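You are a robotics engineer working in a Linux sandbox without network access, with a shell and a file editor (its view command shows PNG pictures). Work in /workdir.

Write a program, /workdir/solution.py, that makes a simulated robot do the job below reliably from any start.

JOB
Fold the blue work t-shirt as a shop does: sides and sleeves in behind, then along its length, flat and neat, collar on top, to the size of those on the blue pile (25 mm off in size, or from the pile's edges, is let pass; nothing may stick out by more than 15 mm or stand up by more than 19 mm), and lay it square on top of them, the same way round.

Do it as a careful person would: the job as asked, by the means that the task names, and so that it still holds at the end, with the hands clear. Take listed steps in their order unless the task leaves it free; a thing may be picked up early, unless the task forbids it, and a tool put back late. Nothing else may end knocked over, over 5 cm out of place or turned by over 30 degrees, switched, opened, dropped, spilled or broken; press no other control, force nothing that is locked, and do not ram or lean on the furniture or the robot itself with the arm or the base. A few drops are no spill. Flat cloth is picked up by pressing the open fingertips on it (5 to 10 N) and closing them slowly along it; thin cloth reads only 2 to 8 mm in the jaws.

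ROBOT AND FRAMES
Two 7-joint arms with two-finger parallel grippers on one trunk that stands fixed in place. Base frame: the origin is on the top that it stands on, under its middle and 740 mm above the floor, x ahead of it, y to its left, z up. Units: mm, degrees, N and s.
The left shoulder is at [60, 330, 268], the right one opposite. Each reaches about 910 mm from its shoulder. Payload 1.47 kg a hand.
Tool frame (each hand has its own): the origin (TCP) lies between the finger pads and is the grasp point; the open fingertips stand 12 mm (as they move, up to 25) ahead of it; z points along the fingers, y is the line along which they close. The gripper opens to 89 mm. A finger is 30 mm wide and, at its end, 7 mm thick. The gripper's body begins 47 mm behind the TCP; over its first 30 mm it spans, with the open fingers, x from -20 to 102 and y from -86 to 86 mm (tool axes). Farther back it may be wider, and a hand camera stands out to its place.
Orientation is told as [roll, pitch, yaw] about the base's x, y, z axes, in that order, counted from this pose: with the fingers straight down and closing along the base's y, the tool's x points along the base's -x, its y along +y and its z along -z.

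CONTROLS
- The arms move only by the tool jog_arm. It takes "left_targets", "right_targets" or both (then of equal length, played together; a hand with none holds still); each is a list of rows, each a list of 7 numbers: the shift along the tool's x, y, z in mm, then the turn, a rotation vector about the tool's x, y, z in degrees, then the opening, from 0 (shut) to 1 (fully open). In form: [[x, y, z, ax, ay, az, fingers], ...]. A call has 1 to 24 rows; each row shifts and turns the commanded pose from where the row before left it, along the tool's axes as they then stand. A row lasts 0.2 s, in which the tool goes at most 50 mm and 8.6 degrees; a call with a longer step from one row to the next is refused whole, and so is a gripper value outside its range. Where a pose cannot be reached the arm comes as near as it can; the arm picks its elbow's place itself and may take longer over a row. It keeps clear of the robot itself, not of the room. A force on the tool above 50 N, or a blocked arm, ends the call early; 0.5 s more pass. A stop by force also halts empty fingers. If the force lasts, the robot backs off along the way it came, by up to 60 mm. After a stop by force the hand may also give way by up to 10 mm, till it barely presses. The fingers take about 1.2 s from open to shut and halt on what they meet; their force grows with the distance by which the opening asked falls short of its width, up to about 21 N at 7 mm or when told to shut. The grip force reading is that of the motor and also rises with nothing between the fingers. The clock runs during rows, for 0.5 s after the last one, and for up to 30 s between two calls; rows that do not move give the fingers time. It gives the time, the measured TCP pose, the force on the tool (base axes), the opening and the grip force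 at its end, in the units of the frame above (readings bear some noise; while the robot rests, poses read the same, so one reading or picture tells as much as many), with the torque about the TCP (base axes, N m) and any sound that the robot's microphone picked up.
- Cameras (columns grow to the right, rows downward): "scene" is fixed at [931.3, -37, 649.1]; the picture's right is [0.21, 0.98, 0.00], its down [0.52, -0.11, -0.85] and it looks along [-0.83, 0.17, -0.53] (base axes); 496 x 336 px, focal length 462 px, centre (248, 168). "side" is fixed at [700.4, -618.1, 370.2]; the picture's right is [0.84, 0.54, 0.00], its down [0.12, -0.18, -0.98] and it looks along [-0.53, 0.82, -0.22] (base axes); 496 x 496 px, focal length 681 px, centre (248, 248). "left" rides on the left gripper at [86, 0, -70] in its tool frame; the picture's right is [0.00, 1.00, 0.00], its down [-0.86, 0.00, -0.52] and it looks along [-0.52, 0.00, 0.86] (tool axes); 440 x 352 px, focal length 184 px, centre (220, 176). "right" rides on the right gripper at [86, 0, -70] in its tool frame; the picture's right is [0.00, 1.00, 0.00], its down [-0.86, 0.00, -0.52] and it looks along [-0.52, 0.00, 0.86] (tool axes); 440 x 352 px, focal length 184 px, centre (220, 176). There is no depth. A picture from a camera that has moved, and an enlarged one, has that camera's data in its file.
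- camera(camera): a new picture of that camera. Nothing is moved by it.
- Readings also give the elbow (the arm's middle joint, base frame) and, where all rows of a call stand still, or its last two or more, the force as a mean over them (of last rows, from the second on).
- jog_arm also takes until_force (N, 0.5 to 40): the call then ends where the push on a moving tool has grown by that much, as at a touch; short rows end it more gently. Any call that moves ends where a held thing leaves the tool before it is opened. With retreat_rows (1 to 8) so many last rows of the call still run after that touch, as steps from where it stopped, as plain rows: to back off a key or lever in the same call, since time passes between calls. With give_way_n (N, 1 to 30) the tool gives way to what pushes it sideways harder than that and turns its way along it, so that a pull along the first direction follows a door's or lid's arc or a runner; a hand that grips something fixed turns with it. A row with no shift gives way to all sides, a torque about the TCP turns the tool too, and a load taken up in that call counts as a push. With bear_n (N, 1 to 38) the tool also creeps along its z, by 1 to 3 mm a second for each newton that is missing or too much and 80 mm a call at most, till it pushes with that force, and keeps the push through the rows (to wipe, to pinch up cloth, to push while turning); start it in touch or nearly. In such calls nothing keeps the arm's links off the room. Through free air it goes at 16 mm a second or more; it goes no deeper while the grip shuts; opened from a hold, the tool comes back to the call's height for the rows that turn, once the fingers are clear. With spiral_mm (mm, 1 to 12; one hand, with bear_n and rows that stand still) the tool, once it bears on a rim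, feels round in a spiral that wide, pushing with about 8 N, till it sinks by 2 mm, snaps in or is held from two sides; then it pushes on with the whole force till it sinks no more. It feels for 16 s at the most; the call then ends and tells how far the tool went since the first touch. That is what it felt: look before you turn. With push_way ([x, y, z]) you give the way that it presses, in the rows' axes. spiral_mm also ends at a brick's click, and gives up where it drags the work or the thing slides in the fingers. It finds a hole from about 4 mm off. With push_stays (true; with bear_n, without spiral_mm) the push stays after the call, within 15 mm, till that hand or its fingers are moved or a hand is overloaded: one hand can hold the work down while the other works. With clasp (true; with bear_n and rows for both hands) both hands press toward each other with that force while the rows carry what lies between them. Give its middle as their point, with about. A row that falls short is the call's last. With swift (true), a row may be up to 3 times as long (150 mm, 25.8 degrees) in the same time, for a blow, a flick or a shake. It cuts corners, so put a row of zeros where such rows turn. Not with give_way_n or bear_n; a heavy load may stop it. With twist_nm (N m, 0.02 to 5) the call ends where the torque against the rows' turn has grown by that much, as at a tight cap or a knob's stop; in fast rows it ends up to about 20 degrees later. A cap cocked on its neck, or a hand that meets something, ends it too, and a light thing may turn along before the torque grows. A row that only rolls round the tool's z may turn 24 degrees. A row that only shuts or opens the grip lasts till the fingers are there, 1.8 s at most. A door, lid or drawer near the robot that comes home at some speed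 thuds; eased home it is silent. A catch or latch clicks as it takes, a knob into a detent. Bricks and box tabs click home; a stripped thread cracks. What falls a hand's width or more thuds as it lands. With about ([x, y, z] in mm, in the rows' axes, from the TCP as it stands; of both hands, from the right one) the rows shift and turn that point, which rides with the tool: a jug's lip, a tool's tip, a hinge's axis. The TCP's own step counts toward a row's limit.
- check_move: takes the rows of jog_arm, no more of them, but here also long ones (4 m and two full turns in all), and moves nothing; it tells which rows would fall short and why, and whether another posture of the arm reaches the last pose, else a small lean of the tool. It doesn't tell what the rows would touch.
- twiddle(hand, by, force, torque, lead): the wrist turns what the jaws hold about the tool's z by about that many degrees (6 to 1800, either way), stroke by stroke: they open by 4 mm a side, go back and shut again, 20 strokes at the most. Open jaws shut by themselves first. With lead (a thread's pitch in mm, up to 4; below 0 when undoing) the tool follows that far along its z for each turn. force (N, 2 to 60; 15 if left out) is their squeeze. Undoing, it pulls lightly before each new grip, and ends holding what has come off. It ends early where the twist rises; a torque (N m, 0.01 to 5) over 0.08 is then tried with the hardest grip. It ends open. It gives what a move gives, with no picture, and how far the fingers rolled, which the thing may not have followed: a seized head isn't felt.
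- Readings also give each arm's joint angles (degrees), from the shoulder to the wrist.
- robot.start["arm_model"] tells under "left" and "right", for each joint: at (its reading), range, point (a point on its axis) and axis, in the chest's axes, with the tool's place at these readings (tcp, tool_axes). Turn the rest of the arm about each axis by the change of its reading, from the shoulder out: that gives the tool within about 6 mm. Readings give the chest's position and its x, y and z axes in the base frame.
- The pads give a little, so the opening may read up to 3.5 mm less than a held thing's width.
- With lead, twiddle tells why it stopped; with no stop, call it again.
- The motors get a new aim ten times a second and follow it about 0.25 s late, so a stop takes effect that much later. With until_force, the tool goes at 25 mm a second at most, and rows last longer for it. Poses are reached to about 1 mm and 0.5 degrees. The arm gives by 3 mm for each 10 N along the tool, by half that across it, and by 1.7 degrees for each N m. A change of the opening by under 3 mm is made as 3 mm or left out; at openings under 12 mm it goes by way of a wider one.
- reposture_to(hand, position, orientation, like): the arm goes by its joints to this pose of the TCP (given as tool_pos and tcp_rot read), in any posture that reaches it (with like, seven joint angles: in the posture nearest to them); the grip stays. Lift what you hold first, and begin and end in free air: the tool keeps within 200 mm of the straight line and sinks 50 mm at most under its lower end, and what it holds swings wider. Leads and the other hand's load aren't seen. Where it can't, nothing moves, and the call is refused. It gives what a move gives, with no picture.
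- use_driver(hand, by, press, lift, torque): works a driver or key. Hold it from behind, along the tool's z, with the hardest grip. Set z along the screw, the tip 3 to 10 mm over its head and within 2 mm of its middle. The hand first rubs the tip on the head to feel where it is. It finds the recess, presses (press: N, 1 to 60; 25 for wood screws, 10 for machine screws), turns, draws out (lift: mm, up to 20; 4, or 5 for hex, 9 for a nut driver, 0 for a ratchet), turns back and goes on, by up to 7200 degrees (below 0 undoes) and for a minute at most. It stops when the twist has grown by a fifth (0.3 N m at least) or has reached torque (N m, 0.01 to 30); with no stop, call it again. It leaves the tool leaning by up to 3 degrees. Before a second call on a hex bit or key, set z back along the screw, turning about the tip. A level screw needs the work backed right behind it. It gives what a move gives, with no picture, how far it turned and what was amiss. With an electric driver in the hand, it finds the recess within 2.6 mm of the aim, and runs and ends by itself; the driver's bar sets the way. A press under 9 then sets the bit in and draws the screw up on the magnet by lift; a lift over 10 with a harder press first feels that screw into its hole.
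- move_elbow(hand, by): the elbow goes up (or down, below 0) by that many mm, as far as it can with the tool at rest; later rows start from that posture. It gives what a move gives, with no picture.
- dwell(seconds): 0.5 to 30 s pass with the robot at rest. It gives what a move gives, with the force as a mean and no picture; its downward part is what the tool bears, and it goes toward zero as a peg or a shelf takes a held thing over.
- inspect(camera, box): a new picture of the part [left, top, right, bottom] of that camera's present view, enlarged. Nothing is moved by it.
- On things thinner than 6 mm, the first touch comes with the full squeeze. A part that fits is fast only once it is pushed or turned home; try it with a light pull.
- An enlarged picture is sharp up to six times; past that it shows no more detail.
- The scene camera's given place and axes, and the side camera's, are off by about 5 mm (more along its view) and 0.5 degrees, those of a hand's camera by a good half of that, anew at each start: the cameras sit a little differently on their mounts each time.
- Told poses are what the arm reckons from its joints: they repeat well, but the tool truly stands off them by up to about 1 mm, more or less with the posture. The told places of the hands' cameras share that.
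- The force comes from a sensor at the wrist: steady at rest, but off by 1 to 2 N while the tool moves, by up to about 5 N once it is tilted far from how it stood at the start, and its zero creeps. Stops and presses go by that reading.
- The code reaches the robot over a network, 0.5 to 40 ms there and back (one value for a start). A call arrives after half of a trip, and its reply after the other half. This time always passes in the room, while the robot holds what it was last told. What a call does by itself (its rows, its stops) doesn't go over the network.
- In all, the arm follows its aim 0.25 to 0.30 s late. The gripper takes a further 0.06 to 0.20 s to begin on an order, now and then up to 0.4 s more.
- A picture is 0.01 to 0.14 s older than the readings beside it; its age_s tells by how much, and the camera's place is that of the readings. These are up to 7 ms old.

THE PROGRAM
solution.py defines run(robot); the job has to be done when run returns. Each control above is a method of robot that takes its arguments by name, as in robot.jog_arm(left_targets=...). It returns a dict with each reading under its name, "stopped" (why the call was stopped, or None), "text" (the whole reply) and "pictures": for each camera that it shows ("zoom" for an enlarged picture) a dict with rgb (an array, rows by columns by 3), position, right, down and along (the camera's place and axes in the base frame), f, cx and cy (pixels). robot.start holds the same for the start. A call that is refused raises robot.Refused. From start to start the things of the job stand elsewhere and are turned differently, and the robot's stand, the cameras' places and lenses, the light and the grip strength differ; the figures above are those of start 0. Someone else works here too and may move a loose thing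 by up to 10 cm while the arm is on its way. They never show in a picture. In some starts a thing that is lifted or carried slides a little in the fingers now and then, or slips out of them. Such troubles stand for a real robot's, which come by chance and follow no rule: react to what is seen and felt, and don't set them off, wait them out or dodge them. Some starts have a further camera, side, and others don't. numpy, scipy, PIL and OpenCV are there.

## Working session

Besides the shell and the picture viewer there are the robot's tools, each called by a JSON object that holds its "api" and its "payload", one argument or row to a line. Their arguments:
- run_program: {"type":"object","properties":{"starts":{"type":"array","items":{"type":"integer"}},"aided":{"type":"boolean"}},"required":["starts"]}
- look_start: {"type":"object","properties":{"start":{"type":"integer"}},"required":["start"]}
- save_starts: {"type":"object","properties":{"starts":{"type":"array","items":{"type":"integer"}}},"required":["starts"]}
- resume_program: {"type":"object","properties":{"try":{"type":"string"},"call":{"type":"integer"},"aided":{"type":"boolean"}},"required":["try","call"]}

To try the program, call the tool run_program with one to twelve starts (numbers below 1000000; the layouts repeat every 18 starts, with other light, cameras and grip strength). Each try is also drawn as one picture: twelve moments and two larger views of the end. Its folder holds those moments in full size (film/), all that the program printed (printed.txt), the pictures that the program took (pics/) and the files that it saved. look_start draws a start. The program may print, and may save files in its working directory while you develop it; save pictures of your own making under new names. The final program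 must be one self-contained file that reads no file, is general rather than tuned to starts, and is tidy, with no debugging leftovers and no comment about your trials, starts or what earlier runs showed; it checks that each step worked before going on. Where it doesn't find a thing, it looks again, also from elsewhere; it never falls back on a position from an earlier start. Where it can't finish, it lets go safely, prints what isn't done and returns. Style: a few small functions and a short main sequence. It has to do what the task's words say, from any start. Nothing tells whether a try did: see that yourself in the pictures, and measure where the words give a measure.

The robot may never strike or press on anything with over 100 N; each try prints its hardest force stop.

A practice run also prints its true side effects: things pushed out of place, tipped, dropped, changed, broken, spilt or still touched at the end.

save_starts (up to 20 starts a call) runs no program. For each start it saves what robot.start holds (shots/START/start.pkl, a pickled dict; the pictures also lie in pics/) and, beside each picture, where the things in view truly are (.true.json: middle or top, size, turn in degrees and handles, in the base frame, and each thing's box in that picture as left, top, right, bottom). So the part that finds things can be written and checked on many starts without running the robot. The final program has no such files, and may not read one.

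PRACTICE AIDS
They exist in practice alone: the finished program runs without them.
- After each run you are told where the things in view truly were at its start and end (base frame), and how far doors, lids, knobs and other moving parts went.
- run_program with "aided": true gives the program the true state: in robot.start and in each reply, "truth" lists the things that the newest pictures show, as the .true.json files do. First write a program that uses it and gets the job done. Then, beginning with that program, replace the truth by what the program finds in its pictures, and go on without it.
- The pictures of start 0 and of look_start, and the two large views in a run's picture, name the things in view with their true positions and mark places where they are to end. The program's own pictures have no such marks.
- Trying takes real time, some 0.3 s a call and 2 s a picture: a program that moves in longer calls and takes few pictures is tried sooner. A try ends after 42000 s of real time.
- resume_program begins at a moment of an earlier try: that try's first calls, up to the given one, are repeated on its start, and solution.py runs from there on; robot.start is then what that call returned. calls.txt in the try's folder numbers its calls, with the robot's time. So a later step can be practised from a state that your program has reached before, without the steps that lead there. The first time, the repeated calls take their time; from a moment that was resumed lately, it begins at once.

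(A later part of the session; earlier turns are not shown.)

View /workdir/dev/o.png

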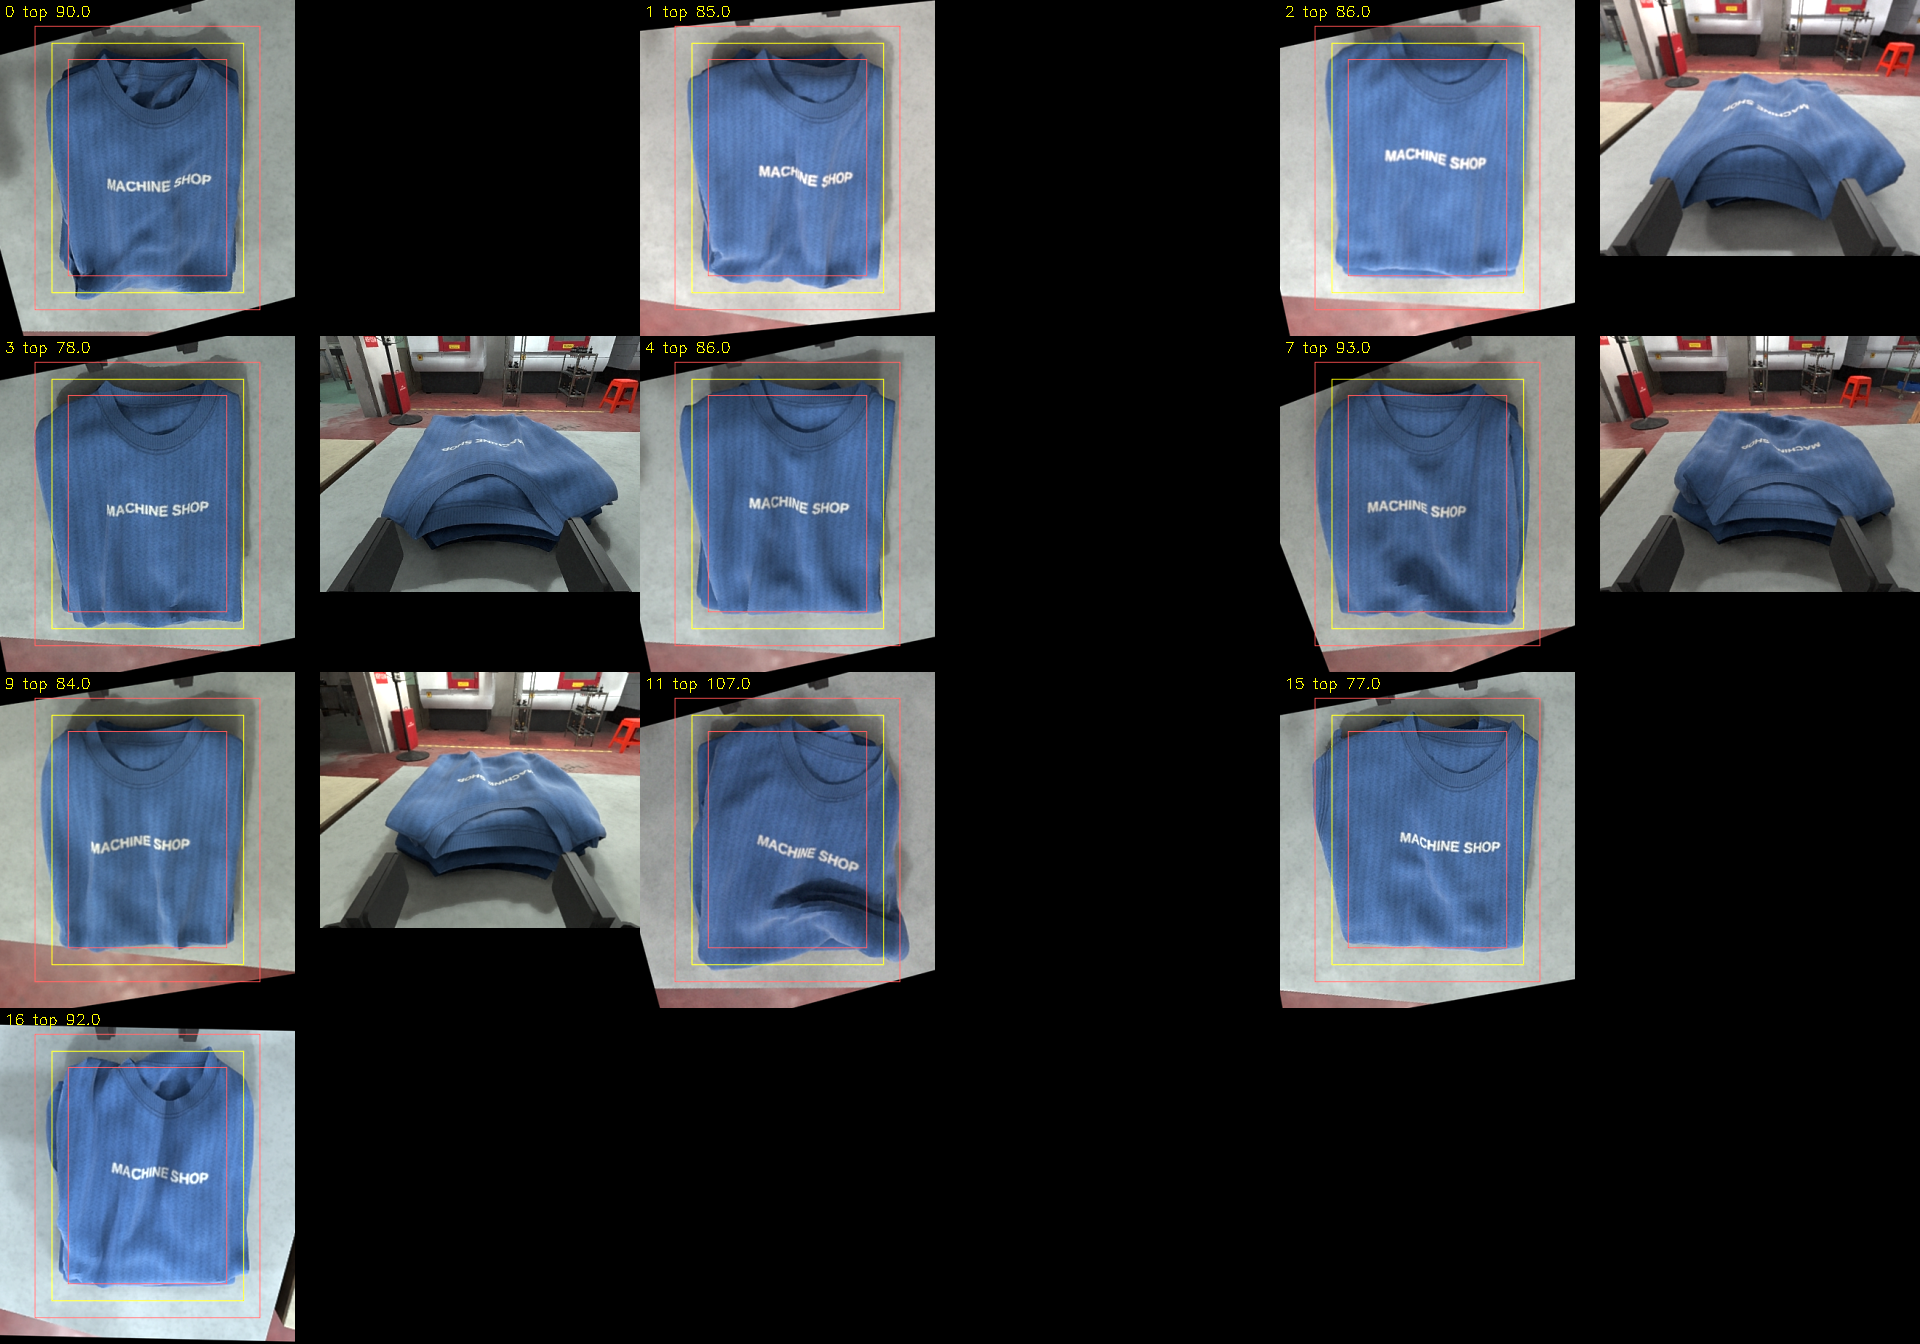

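```bash
cd /workdir/dev; ls; ls ../runs | tail -30; wc -l src/*.py; cat src/main.py
```

```text
e1.py
e2.py
e3.py
fake.py
fake2.py
fin.py
fitctl.py
keys.py
lg.sh
lib.py
m_left.png
m_right.png
m_scene.png
mk.sh
mont.py
o.png
o1.png
o2.png
o3.png
scan.py
show.sh
src
st.py
t1.py
t2.py
tv.py
v.py
011_start9
012_start2
013_start7
014_start7
015_start7
016_start7
017_start0
017_start10
017_start12
017_start13
017_start16
017_start2
017_start3
017_start4
017_start5
017_start6
017_start7
017_start9
018_start0
018_start1
018_start11
018_start14
018_start15
018_start16
018_start2
018_start3
018_start4
018_start7
018_start8
018_start9
  157 src/core.py
  157 src/core_old.py
   62 src/dev.py
  164 src/exp1.py
   58 src/expD.py
  593 src/main.py
   31 src/probe.py
   38 src/see.py
    4 src/var.py
   83 src/wrap.py
 1347 total
"""Folds the blue t-shirt as a shop does and lays it on the blue pile.

The shirt is drawn flat over the bench's front edge, face up. Each side is lifted along its fold line and laid
down on its own sleeve. The strip is then lifted across its middle and draped onto the pile, collar on top.
All places are in bench coordinates: u along the bench, v toward the wall, z up from its top.
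"""
import cv2
import numpy as np
from scipy import ndimage
from scipy.spatial.transform import Rotation

HANDS = ('left', 'right')
BENCH = Rotation.from_euler('z', 45, degrees=True).as_matrix()   # the bench's axes in the base frame
DOWN = np.diag([-1., 1., -1.])
BASE = {'left': np.array([276., 191.]), 'right': np.array([-191., -276.])}
PLACES = np.dstack(np.meshgrid(np.arange(-200., 1060, 2), np.arange(-354., 260, 2)))   # the top, every 2 mm
CAMERA = np.array([86., 0., -70.])   # a hand's camera in its tool frame
TIP = 25          # how far the shut fingertips stand ahead of the TCP
PILE_TOP = 39
AXIS = 15         # the way that the shirt points while its sides are folded
V = dict(rise=0, tip=6, tension=24, narrower=16, near=58, far=46, extra=12, kink=10, twist=0, tilt=4, longer=-2,
         bias=4, top=332, step=48, nudge=38, hang=5, last=0, regrip=5, open=0.6, roll=0)


class Trouble(Exception):
    """A step did not work."""


# ---------------------------------------------------------------- geometry

def unit(degrees):
    return np.array([np.cos(np.radians(degrees)), np.sin(np.radians(degrees))])


def heading(way):
    return np.degrees(np.arctan2(way[1], way[0]))


def wrap(degrees):
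    return (degrees + 180) % 360 - 180


def facing(yaw, lean=(0, 0)):
    """Tool axes: fingers down with the camera toward yaw, then leant by so many degrees toward u and v."""
    tilt = Rotation.from_rotvec([lean[1], -lean[0], 0], degrees=True)
    return (tilt * Rotation.from_euler('z', yaw + 180, degrees=True)).as_matrix() @ DOWN


def tips_at(place, height, axes, opening=None):
    """The pose that has the fingertips at a place and height."""
    return np.array([*place, height], float) - TIP * axes[:, 2], axes, opening


def overreach(hand, pose):
    """By how much a pose lies beyond the stretched arm."""
    fingers = pose[1][:, 2]
    wrist = pose[0] - 269 * fingers - [*BASE[hand], 268]
    along = wrist @ fingers
    return np.hypot(along, np.linalg.norm(wrist - along * fingers) - 76) - 625


def back_lean(hand, place, way):
    """The lean against `way` that keeps a wrist off its own shoulder, with the fingertips at a place."""
    for lean in range(4, 26):
        if np.linalg.norm(place + (269 + TIP) * unit(lean)[1] * unit(way) - BASE[hand]) > 220:
            break
    return -lean * unit(way)


# ---------------------------------------------------------------- the arms

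class Chain:
    """One arm's kinematics."""

    def __init__(self, start, hand):
        model, chest = start['arm_model'][hand], np.array(start['chest position'])
        self.at = np.array(model['at'])
        self.points = (model['point'] + chest) @ BENCH
        self.axes = np.array(model['axis']) @ BENCH
        self.tcp = (model['tcp'] + chest) @ BENCH
        self.tool = BENCH.T @ np.array(model['tool_axes']).T

    def forward(self, angles):
        """The tool's position and axes, and each joint's point and axis."""
        turn, shift, points, axes = np.eye(3), np.zeros(3), [], []
        for point, axis, angle in zip(self.points, self.axes, np.radians(angles - self.at)):
            points.append(turn @ point + shift)
            axes.append(turn @ axis)
            turn = turn @ cv2.Rodrigues(axis * angle)[0]
            shift = points[-1] - turn @ point
        return turn @ self.tcp + shift, turn @ self.tool, np.array(points), np.array(axes)

    def solve(self, position, tool, angles):
        """Joint angles for a pose, with the third joint left as given."""
        angles, free = np.array(angles, float), np.arange(7) != 2
        for _ in range(80):
            at, turn, points, axes = self.forward(angles)
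            error = np.r_[(position - at) / 250, cv2.Rodrigues(tool @ turn.T)[0].ravel()]
            jacobian = np.vstack([np.cross(axes, at - points).T / 250, axes.T]) * free
            change = np.degrees(jacobian.T @ np.linalg.solve(jacobian @ jacobian.T + 0.002 * np.eye(6), error))
            angles += change / max(1, np.abs(change).max() / 15)
            if np.abs(change).max() < 0.05:
                break
        return angles


class Arms:
    """The robot's controls in bench coordinates. A pose is (position, axes, opening); None keeps a part."""

    def __init__(self, robot):
        self.robot = robot
        self.state = robot.start
        self.opening = {hand: 1. for hand in HANDS}
        self.chain = {hand: Chain(robot.start, hand) for hand in HANDS}

    def call(self, control, **arguments):
        reply = getattr(self.robot, control)(**arguments)
        if 'left_tool_pos' in reply:
            self.state = reply
        return reply

    def pose(self, hand):
        turn = Rotation.from_euler('xyz', self.state[hand + '_tcp_rot'], degrees=True).as_matrix()
        return BENCH.T @ self.state[hand + '_tool_pos'], BENCH.T @ turn @ DOWN, self.opening[hand]

    def tips(self, hand):
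        position, axes, _ = self.pose(hand)
        return position + TIP * axes[:, 2]

    def holds(self, hand, thickness=1.5):
        return self.opening[hand] == 0 and self.state[hand + '_gripper_width'] > thickness

    def rows(self, rows, **options):
        """Plays rows for one hand or both."""
        for first in range(0, len(next(iter(rows.values()))), 24):
            part = {hand: np.array(r[first:first + 24], float).tolist() for hand, r in rows.items()}
            reply = self.call('jog_arm', **{hand + '_targets': r for hand, r in part.items()}, **options)
            self.opening.update({hand: r[-1][6] for hand, r in part.items()})
            if reply['stopped']:
                raise Trouble(reply['stopped'])

    def move(self, step=48, **ways):
        """Takes the hands through their lists of poses together, in straight lines."""
        now = {hand: self.pose(hand) for hand in ways}
        rows = {hand: [] for hand in ways}
        for goals in zip(*ways.values()):
            legs, count = {}, 1
            for hand, goal in zip(ways, goals):
                goal = [old if new is None else new for old, new in zip(now[hand], goal)]
                turn = Rotation.from_matrix(now[hand][1].T @ goal[1]).as_rotvec(degrees=True)
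                legs[hand] = now[hand], goal[0] - now[hand][0], turn, goal[2]
                count = max(count, np.linalg.norm(legs[hand][1]) / step, np.linalg.norm(turn) / 8.4)
                now[hand] = goal
            count = int(np.ceil(count))
            for hand, ((_, axes, opening), shift, turn, final) in legs.items():
                for k in range(count):
                    axes_k = axes @ Rotation.from_rotvec(turn * k / count, degrees=True).as_matrix()
                    rows[hand].append([*(axes_k.T @ shift / count), *(turn / count),
                                       np.interp(k + 1, [0, count], [opening, final])])
        self.rows(rows)

    def set_fingers(self, hands, opening):
        self.rows({hand: [[0, 0, 0, 0, 0, 0, opening]] for hand in hands})

    def reposture(self, hand, pose, swivel=0):
        """Goes to a pose by the joints, ending with the elbow up and the wrist unwound."""
        position, axes = pose[:2]
        bearing = heading(position[:2] - BASE[hand])
        side = -1 if hand == 'left' else 1
        roll = wrap(bearing - heading(axes[:, 1]) - 90)
        guess = [side * (bearing + 45) - swivel, 0, swivel, 110, 0, 60, side * roll]
        try:
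            reply = self.call('reposture_to', hand=hand, position=(BENCH @ position).tolist(),
                              orientation=Rotation.from_matrix(BENCH @ axes @ DOWN).as_euler('xyz', degrees=True).tolist(),
                              like=self.chain[hand].solve(position, axes, guess).tolist())
        except self.robot.Refused:
            return self.move(**{hand: [(position, axes, None)]})
        if reply['stopped']:
            raise Trouble(reply['stopped'])

    def top_view(self, hand, level):
        """The colour that a hand's camera sees at each of PLACES, for what lies at that level; black out of view."""
        picture = self.call('camera', camera=hand)['pictures'][hand]
        rays = np.dstack([PLACES, np.full(PLACES.shape[:2], level)]) @ BENCH.T - picture['position']
        scale = picture['f'] / np.maximum(rays @ picture['along'], 1)
        column = picture['cx'] - 0.5 + scale * (rays @ picture['right'])
        row = picture['cy'] - 0.5 + scale * (rays @ picture['down'])
        above_fingers = picture['rgb'][:int(picture['cy']) + 32].astype(np.float32) + 1
        return cv2.remap(above_fingers, column.astype(np.float32), row.astype(np.float32), cv2.INTER_LINEAR)

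    def look(self, hand, place, height, level):
        """A top view from right above a place."""
        yaw = {'left': -75, 'right': 100}[hand]
        axes = facing(yaw, 31 * unit(yaw))
        self.reposture(hand, (np.array([*place, height]) - axes @ CAMERA, axes))
        return self.top_view(hand, level)


# ---------------------------------------------------------------- seeing

def is_blue(colours):
    red, blue = colours[..., 0], colours[..., 2]
    return blue - red > 0.16 * (blue + red + 40)


def largest(mask):
    """The largest patch of a mask, with its holes filled."""
    labels, _ = ndimage.label(ndimage.binary_opening(mask, iterations=2))
    return ndimage.binary_fill_holes(labels == 1 + np.argmax(np.bincount(labels.ravel(), minlength=2)[1:]))


class Shape:
    """A patch seen from above, measured from an origin: along `way`, toward its collar, and across, to the left."""

    def __init__(self, mask, origin=None, way=0):
        self.mask, self.points, self.origin, self.way = mask, PLACES[mask], origin, way

    def at(self, along, across):
        return self.origin + along * unit(self.way) + across * unit(self.way + 90)

    def local(self, places):
        return (places - self.origin) @ unit(self.way), (places - self.origin) @ unit(self.way + 90)

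    @staticmethod
    def outermost(sign, values, others, lanes):
        found = [(sign * values[np.abs(others - lane) < 3]).max(initial=-np.inf) for lane in np.ravel(lanes)]
        if not np.isfinite(found).all():
            raise Trouble('the cloth does not have the outline that it should')
        return sign * np.reshape(found, np.shape(lanes))

    def end(self, sign, across):
        """How far along it the collar end (1) or the other end (-1) lies."""
        return self.outermost(sign, *self.local(self.points), across)

    def side(self, sign, along):
        """How far across it the left (1) or the right (-1) edge lies."""
        return self.outermost(sign, *self.local(self.points)[::-1], along)

    def align(self, signs, first, last):
        """Turns `way` to run with a stretch of one edge or both."""
        along = np.linspace(first, last, 25)
        edges = [np.column_stack([along, self.side(sign, along)]).astype(np.float32) for sign in signs]
        self.way += np.mean([heading(cv2.fitLine(edge, cv2.DIST_HUBER, 2, 0.01, 0.001)[:2, 0]) for edge in edges])


class Pile(Shape):
    """The pile, measured from its middle. Once its size is known, the far side and the folded end place it."""

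    def __init__(self, colours, known):
        super().__init__(largest(is_blue(colours) & (PLACES[..., 0] > 440)), way=90)
        if len(self.points) < 15000:
            raise Trouble('the pile is not in view')
        self.origin = self.points[self.points[:, 0] > self.points[:, 0].max() - 260].mean(0)
        for _ in range(2):
            self.align([-1], -100, 80)
        far_way = self.way
        if known:
            self.way += known.flare
        else:
            self.align([-1, 1], -120, 80)
        self.flare = self.way - far_way
        lanes = np.linspace(-120, 80, 21)
        far = np.median(self.side(-1, lanes))
        fold = np.median(self.end(-1, far + np.arange(40, 200, 10)))
        collar = self.end(1, far + np.arange(20, 200, 4))
        self.width = known.width if known else np.median(self.side(1, lanes)) - far
        self.length = known.length if known else collar.max() - fold
        self.origin = self.at(fold + self.length / 2, far + self.width / 2)
        self.budget = known.budget if known else V['nudge']
        if not (240 < self.width < 310 and 310 < self.length < 390 and abs(collar.max() - fold - self.length) < 20):
            raise Trouble('the pile is not in view')
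        if collar[0] > collar.max() - 8:
            raise Trouble("the pile's collars do not face the wall")

    def covers(self, places, margin):
        along, across = self.local(places)
        return (np.abs(along) < self.length / 2 + 30) & (across < self.width / 2 + margin) & (across > -self.width)


def find_print(colours, mask):
    """The middle of the lettering on the chest and the way across it, if all of it shows."""
    letters = ndimage.binary_erosion(mask, iterations=6) & ~is_blue(colours)
    points = PLACES[largest(ndimage.binary_dilation(letters, iterations=6)) & letters]
    if len(points) > 40:
        across = heading(np.linalg.eigh(np.cov(points.T))[1][:, 1]) % 180
        first, last = np.percentile(points @ unit(across), [1, 99])
        if 120 < last - first < 200:
            return points.mean(0) + ((first + last) / 2 - points.mean(0) @ unit(across)) * unit(across), across - 90
    return None, 0


def find_pile(arms, known=None):
    for place in ((770, 60), (720, 0), (810, 110)):
        try:
            return Pile(arms.look('left', place, 500, PILE_TOP - 4), known)
        except Trouble as trouble:
            reason = trouble
    raise reason


def find_shirt(arms, pile):
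    """The shirt on the bench; where its chest lies open, measured from the lettering there."""
    for shift in ((0, 0), (50, 25), (-30, -25)):
        collar_end = arms.look('left', np.add((560, 80), shift), 440, 6)
        hem_end = arms.look('right', np.add((200, -295), shift), 440, 6)
        colours = np.where(PLACES[..., :1] > 310, collar_end, hem_end)
        mask = largest(is_blue(colours) & ~pile.covers(PLACES, 8))
        if mask.sum() > 15000:
            shirt = Shape(mask, *find_print(colours, mask))
            if shirt.origin is not None:
                shirt.align([1], -380, -160)
                shirt.align([1], -420, -160)
            return shirt
    raise Trouble('the shirt is not in view')


def heap_corners(heap):
    """Where to pinch the sleeve, farthest from the heap's point, and the hem corner beside it; and the heap's way."""
    hull = cv2.convexHull(heap.points.astype(np.float32))[:, 0]
    chords = np.linalg.norm(hull[:, None] - hull, axis=2)
    ends = hull[list(np.unravel_index(chords.argmax(), chords.shape))]
    sleeve, point = sorted(ends, key=lambda end: np.linalg.norm(end - heap.points.mean(0)))
    way = heading(point - sleeve)
    beside = heap.points[(heap.points - sleeve) @ unit(way - 90) > 70]
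    if not (480 < chords.max() < 620 and abs(way) < 50 and len(beside)):
        raise Trouble('no sleeve and hem corner lie free')
    hem = beside[np.argmax(beside @ unit(way - 135))]

    def inside(corner, radius):
        return heap.points[np.linalg.norm(heap.points - corner, axis=1) < radius].mean(0)
    return inside(sleeve, 60) + V['tip'] * unit(way + 90), inside(hem, 42) + 3 * unit(way + 90), way


# ---------------------------------------------------------------- handling cloth

def approach(arms, spots, shirt, pile, swivels):
    """Brings the hands over their spots, given as (place, axes), and makes sure that the shirt still lies as seen."""
    for hand, (place, axes) in spots.items():
        arms.reposture(hand, tips_at(place, 120, axes), swivels[hand])
    for hand, (place, _) in spots.items():
        colours = arms.top_view(hand, 6)
        near = (np.linalg.norm(PLACES - place, axis=-1) < 90) & (colours.min(-1) >= 1) & ~pile.covers(PLACES, 20)
        if np.mean(is_blue(colours)[near] != shirt.mask[near]) > 0.2:
            raise Trouble('the shirt has been moved')


def pinch(arms, spots, opening=0.4, force=7, thickness=1.5):
    """Presses the open fingertips on the cloth and closes them along it."""
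    arms.move(step=30, **{hand: [tips_at(place, 60, axes, opening), tips_at(place, 7, axes)]
                          for hand, (place, axes) in spots.items()})
    closing = [[0, 0, 0, 0, 0, 0, now] for now in np.linspace(opening, 0, round(opening * 10))]
    arms.rows({hand: closing for hand in spots}, bear_n=force)
    return all(arms.holds(hand, thickness) for hand in spots)


def carry(arms, stations, step=48):
    """Takes the cloth through stations, each a pose for either hand."""
    arms.move(step, **{hand: [station[hand] for station in stations] for hand in HANDS})
    if not all(arms.holds(hand) for hand in HANDS):
        raise Trouble('the cloth slipped out of the fingers')


def release(arms, away=(0, 0)):
    """Opens the fingers a little and draws them off the cloth."""
    arms.set_fingers(HANDS, 0.3)
    drawn = {hand: arms.pose(hand)[0] - 35 * arms.pose(hand)[1][:, 2] for hand in HANDS}
    arms.move(**{hand: [(drawn[hand], None, None), (drawn[hand] + [*away, 60], None, None)] for hand in HANDS})


def abreast(right, way, span, height, left_axes, right_axes, rise=0):
    """A station with the right fingertips at a place and the left ones a span from there."""
    return {'left': tips_at(right + span * unit(way), height + rise, left_axes),
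            'right': tips_at(right, height, right_axes)}


# ---------------------------------------------------------------- spreading it and folding the sides

def setback(pile):
    """The shift along the shirt that keeps its collar clear of the pile."""
    _, gaps = pile.local(np.array([[625, -240], [575, 50]]))
    return -np.clip(pile.width / 2 + 5 - gaps.min(), 15, 60) * unit(AXIS - 3)


def spread(arms, heap, pile):
    """Hangs the shirt by a sleeve and a hem corner beyond the bench's edge and draws it in flat."""
    sleeve, hem, way = heap_corners(heap)
    crowded = np.clip(230 - np.linalg.norm(sleeve - BASE['right']), 0, 90) / 4
    spot = {'left': (sleeve, facing(way - 21, -crowded * unit(way - 21)))}
    arms.reposture('right', tips_at((80, -480), 275, facing(0)))
    approach(arms, spot, heap, pile, {'left': 20})
    if not pinch(arms, spot):
        raise Trouble('the sleeve was not caught')
    arms.move(left=[tips_at(sleeve + 20, 100, facing(way - 36, -crowded * unit(way - 21))),
                    tips_at((max(sleeve[0], 0) + 200, min(sleeve[1] + 40, -110)), 200, facing(-75, (0, 10)))])
    arms.move(right=[tips_at(hem + (-40, -60), 140, facing(way + 44), 0.4)])
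    if not any(pinch(arms, {'right': (hem + deeper * unit(way + 20), facing(way + 44))}) for deeper in (0, 10, 20)):
        raise Trouble('the hem corner was not caught')

    back, span, rise = setback(pile), 535, V['rise']
    lean = back / 5

    def station(right, way, span, height, left_yaw, right_yaw, out=0, rise=0):
        inward = back_lean('right', right + back, 0)
        return abreast(right + back, way, span, height, facing(left_yaw, (0, -out)),
                       facing(right_yaw, inward - (0, out)), rise)
    carry(arms, [{'left': tips_at((400, -240), 355, facing(-77, (0, -15))),
                  'right': tips_at((80, -320), 275, facing(15, (0, -15)))},
                 station((40, -445), 0, span - 110, 430, -70, -20, 35)])
    arms.reposture('left', station((40, -445), 0, span, 430, -66, -20, 35)['left'], 30)
    carry(arms, [station((25, -400), 3, span, 175, -62, -25, 15), station((0, -280), 11, span, 65, -52, 0, 0, rise),
                 station((-30, -170), 16, span, 35, -35, 10, 0, rise),
                 abreast((-72, -64) + back, 18, span - 10, 12, facing(-15, (-14, 0) + lean), facing(0, (-5, 0) + lean))])
    release(arms, (20, -10))


def fold_side(arms, shirt, pile, sign, lines, end=None):
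    """Lifts a side along its fold line, so that it hangs down, and lays the line down with the side beneath.

    `lines` tells how far across the fold line lies at the hem and at the shoulder; it ends up where it was, or
    with its hem end at `end`.
    """
    hem = shirt.at(shirt.end(-1, lines[0] - 15 * sign) + 20, lines[0])
    shoulder = shirt.at(shirt.end(1, lines[1]) - 20, lines[1])
    span, start_way = np.linalg.norm(shoulder - hem), heading(shoulder - hem)
    end, way = (hem, start_way) if end is None else (end, AXIS)
    ahead, inward, taut = unit(way), unit(way - 90 * sign), span + V['tension']
    spots = {'right': (hem, facing(start_way, back_lean('right', hem, start_way))), 'left': (shoulder, facing(start_way))}
    approach(arms, spots, shirt, pile, {'left': 25, 'right': 0})
    if not pinch(arms, spots):
        raise Trouble('the side was not caught')

    def station(right, way, span, height, lean=0):
        left_lean = lean * inward + back_lean('left', right + span * ahead - 5 * lean * inward, way)
        right_lean = (sign < 0) * lean * inward + back_lean('right', right, way)
        return abreast(right, way, span, height, facing(way, left_lean), facing(way - (sign > 0) * lean / 3, right_lean))
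    carry(arms, [station(hem + 10 * ahead + 40 * inward, start_way, (span + taut) / 2, 60),
                 station(end + 15 * ahead + 228 * inward, way, taut, 245),
                 station(end + 11 * ahead + 145 * inward, way, taut, 147, 8),
                 station(end + 6 * ahead + 42 * inward, way, taut, 25, 20), station(end, way, span + V['last'], 6, 20)])
    release(arms)


def fold_wall_side(arms, shirt, pile):
    half = (pile.width - V['narrower']) / 2
    fold_side(arms, shirt, pile, 1, (half - 4, half - 4), np.array([-78, -64]) + setback(pile))


def fold_front_side(arms, shirt, pile):
    shirt.align([1], -420, 0)
    edge = np.median(shirt.side(1, np.linspace(-400, 0, 21)))
    line = edge - (pile.width - V['narrower'])
    fold_side(arms, shirt, pile, -1, (line + 2, line))


# ---------------------------------------------------------------- folding it along its length, onto the pile

def astride(right, height, way, span, leans, tilt=0, kink=0, roll=0):
    """A station with the fold line running from the right fingertips, tilted up; the hands lean along it."""
    line = Rotation.from_euler('ZYX', [way, -tilt, roll], degrees=True).as_matrix()
    left = np.array([*right, height]) + span * line[:, 0]
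    swung = Rotation.from_euler('z', kink, degrees=True).as_matrix()
    return {'left': tips_at(left[:2], left[2], line @ facing(0, (leans[0], 0))),
            'right': tips_at(right, height, swung @ line @ facing(0, (leans[1], 0)))}


def drape(pile, span, tilt):
    """Stations that unroll the hanging shirt from the pile's collar end to its folded end.

    The tilt keeps the right hand, which is at the end of its reach, farther back than the left.
    """
    end = pile.at(26 - pile.length / 2, (pile.width - V['narrower']) / 2 - V['near'] + V['bias'])
    stations = []
    for height, share, slope, twist in ((V['top'] - span / 2 * unit(tilt)[1], 1, 90, 1), (240, 0.9, 85, 0.7),
                                        (160, 0.7, 80, 0.5), (70, 0.4, 75, 0.5), (0, 0, 90, 0.4)):
        (cos, sin), oblique, back = unit(slope), unit(tilt * share)[1], unit(pile.way + tilt * share)
        line = unit(pile.way - 90) + oblique * (1 - cos) * back
        right = end + height * (1 - cos) * back
        kink = twist * np.clip(heading(right - BASE['right']) - heading(line), -V['kink'], V['kink'])
        stations.append(astride(right, PILE_TOP + 17 + height * sin, heading(line), span,
                                (15 + twist * V['twist'], 58 + twist * V['extra']), np.degrees(np.arcsin(oblique * sin)), kink,
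                                V['roll'] * max(0, 1 - height / 140)))
    return stations


def shortfall(pile, tilt):
    """By how much the right hand falls short at the beginning and at the end of the drape."""
    stations = drape(pile, 150, tilt)
    return overreach('right', stations[0]['right']), overreach('right', stations[-1]['right'])


def nudge_pile(arms, shirt, pile):
    """Pushes the pile a little toward the right arm."""
    first, last = shortfall(pile, V['tilt'])
    along = np.clip(1.2 * (first - last), -110, 110)
    travel = min(pile.budget, max(first, last) + 5) * (1 + (along / 200) ** 2)
    pile.budget = 0
    start, end = pile.at(along, -pile.width / 2 - 50), pile.at(along, -pile.width / 2 - 28 + travel)
    way = pile.way - 90
    leans = [facing(way, lean * unit(heading(start - BASE['left']))) for lean in range(0, 40, 2)]
    axes = next((axes for axes in leans if overreach('left', tips_at(start, 8, axes)) < -5), leans[-1])
    arms.reposture('left', tips_at(start, 130, axes))
    arms.move(step=30, left=[tips_at(start, 8, axes, 0.15)])
    arms.move(step=10, left=[tips_at(end, 8, axes)])
    arms.move(left=[tips_at(end + 20 * unit(way), 20, axes), tips_at(end + 20 * unit(way), 140, axes)])


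def lay_on_pile(arms, shirt, pile):
    """Lifts the strip across its middle, so that both halves hang down, and drapes it onto the pile."""
    shirt.align([-1, 1], -420, 0)
    fold = shirt.end(1, np.arange(-100, 100, 4)).max() - pile.length - V['longer']
    lanes = fold + np.linspace(-30, 30, 7)
    wall, front = np.median(shirt.side(1, lanes)), np.median(shirt.side(-1, lanes))
    span = pile.width - V['narrower'] - V['near'] - V['far']
    across = (wall + front + span + V['far'] - V['near']) / 2
    right, way = shirt.at(fold, across), shirt.way - 90
    spots = {'right': (right, facing(way, 12 * unit(way))), 'left': (right + span * unit(way), facing(way, -20 * unit(way)))}
    arms.reposture('left', tips_at((540, -200), 200, facing(way)), 10)
    approach(arms, spots, shirt, pile, {'left': 25, 'right': 22})
    if not any(pinch(arms, spots, opening, 8, 5.5) for opening in (V['open'], V['open'] + 0.1)):
        print('not all layers were caught')

    right = right + (right @ unit(way + 180) + 220) * unit(way)
    way += 2
    carry(arms, [astride(right, 9, way, span + 2, (-20, 12))])
    leans = 15, 58
    right = right + 4 * unit(way)
    for hand, lean in (('right', leans[1]), ('left', leans[0])):
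        arms.set_fingers([hand], 0.26)
        arms.move(**{hand: [astride(right, V['regrip'] + 15 * unit(lean)[1], way, span - 2, leans)[hand]]})
        arms.set_fingers([hand], 0)

    span += V['hang'] - 2
    tilt = next((tilt for tilt in range(20) if shortfall(pile, tilt)[0] < 0), 20)
    first, *rest = drape(pile, span, tilt)
    carry(arms, [astride(right + (20, 0), 130, way + 8, span, leans), astride(right + (70, 0), 270, way + 28, span, leans),
                 astride((400, -130), 400, -10, span, leans)])
    carry(arms, [astride((520, -20), 405, 0, span, leans), first])
    carry(arms, rest, V['step'])
    arms.set_fingers(HANDS, 0.3)
    back, aside = unit(pile.way + 180), unit(pile.way + 90)
    arms.move(**{hand: [(arms.pose(hand)[0] + [*(25 * back + 6 * aside), 12], None, None),
                        (arms.pose(hand)[0] + [*(35 * back + 30 * aside), 90], None, None)] for hand in HANDS})
    arms.move(right=[tips_at((400, -300), 220, facing(0, (40, 0)))])


# ---------------------------------------------------------------- the job

def next_step(shirt, pile):
    """What is to be done next, going by how the shirt lies."""
    if shirt.origin is None:
        return spread
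    lanes = np.linspace(-200, 60, 14)
    if np.median(shirt.side(1, lanes)) > 200:
        return fold_wall_side
    if np.median(shirt.side(-1, lanes)) < -180:
        return fold_front_side
    if pile.budget and max(shortfall(pile, V['tilt'])) > 0:
        return nudge_pile
    return lay_on_pile


def check_result(arms, pile):
    colours = arms.look('left', pile.at(160, 0), 500, PILE_TOP + 12)
    mask = largest(is_blue(colours) & pile.covers(PLACES, 120))
    along, across = pile.local(PLACES[mask])
    over = [along.max() - pile.length / 2, -along.min() - pile.length / 2, across.max() - pile.width / 2, -across.min() - pile.width / 2]
    print('over', np.round(over), find_print(colours, mask))


def let_go(arms):
    holding = [hand for hand in HANDS if arms.holds(hand)]
    if holding:
        arms.move(**{hand: [tips_at(np.clip(arms.tips(hand)[:2], (-100, -200), (900, 100)), 60, arms.pose(hand)[1])] for hand in holding})
    release(arms)


def run(robot):
    arms, pile, troubles = Arms(robot), None, 0
    for _ in range(9):
        try:
            pile = find_pile(arms, pile)
            shirt = find_shirt(arms, pile)
            step = next_step(shirt, pile)
            step(arms, shirt, pile)
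            if step is lay_on_pile:
                return check_result(arms, pile)
        except Trouble as trouble:
            print(trouble)
            troubles += 1
            let_go(arms)
            if troubles > 1:
                break
    print('Not done')
```

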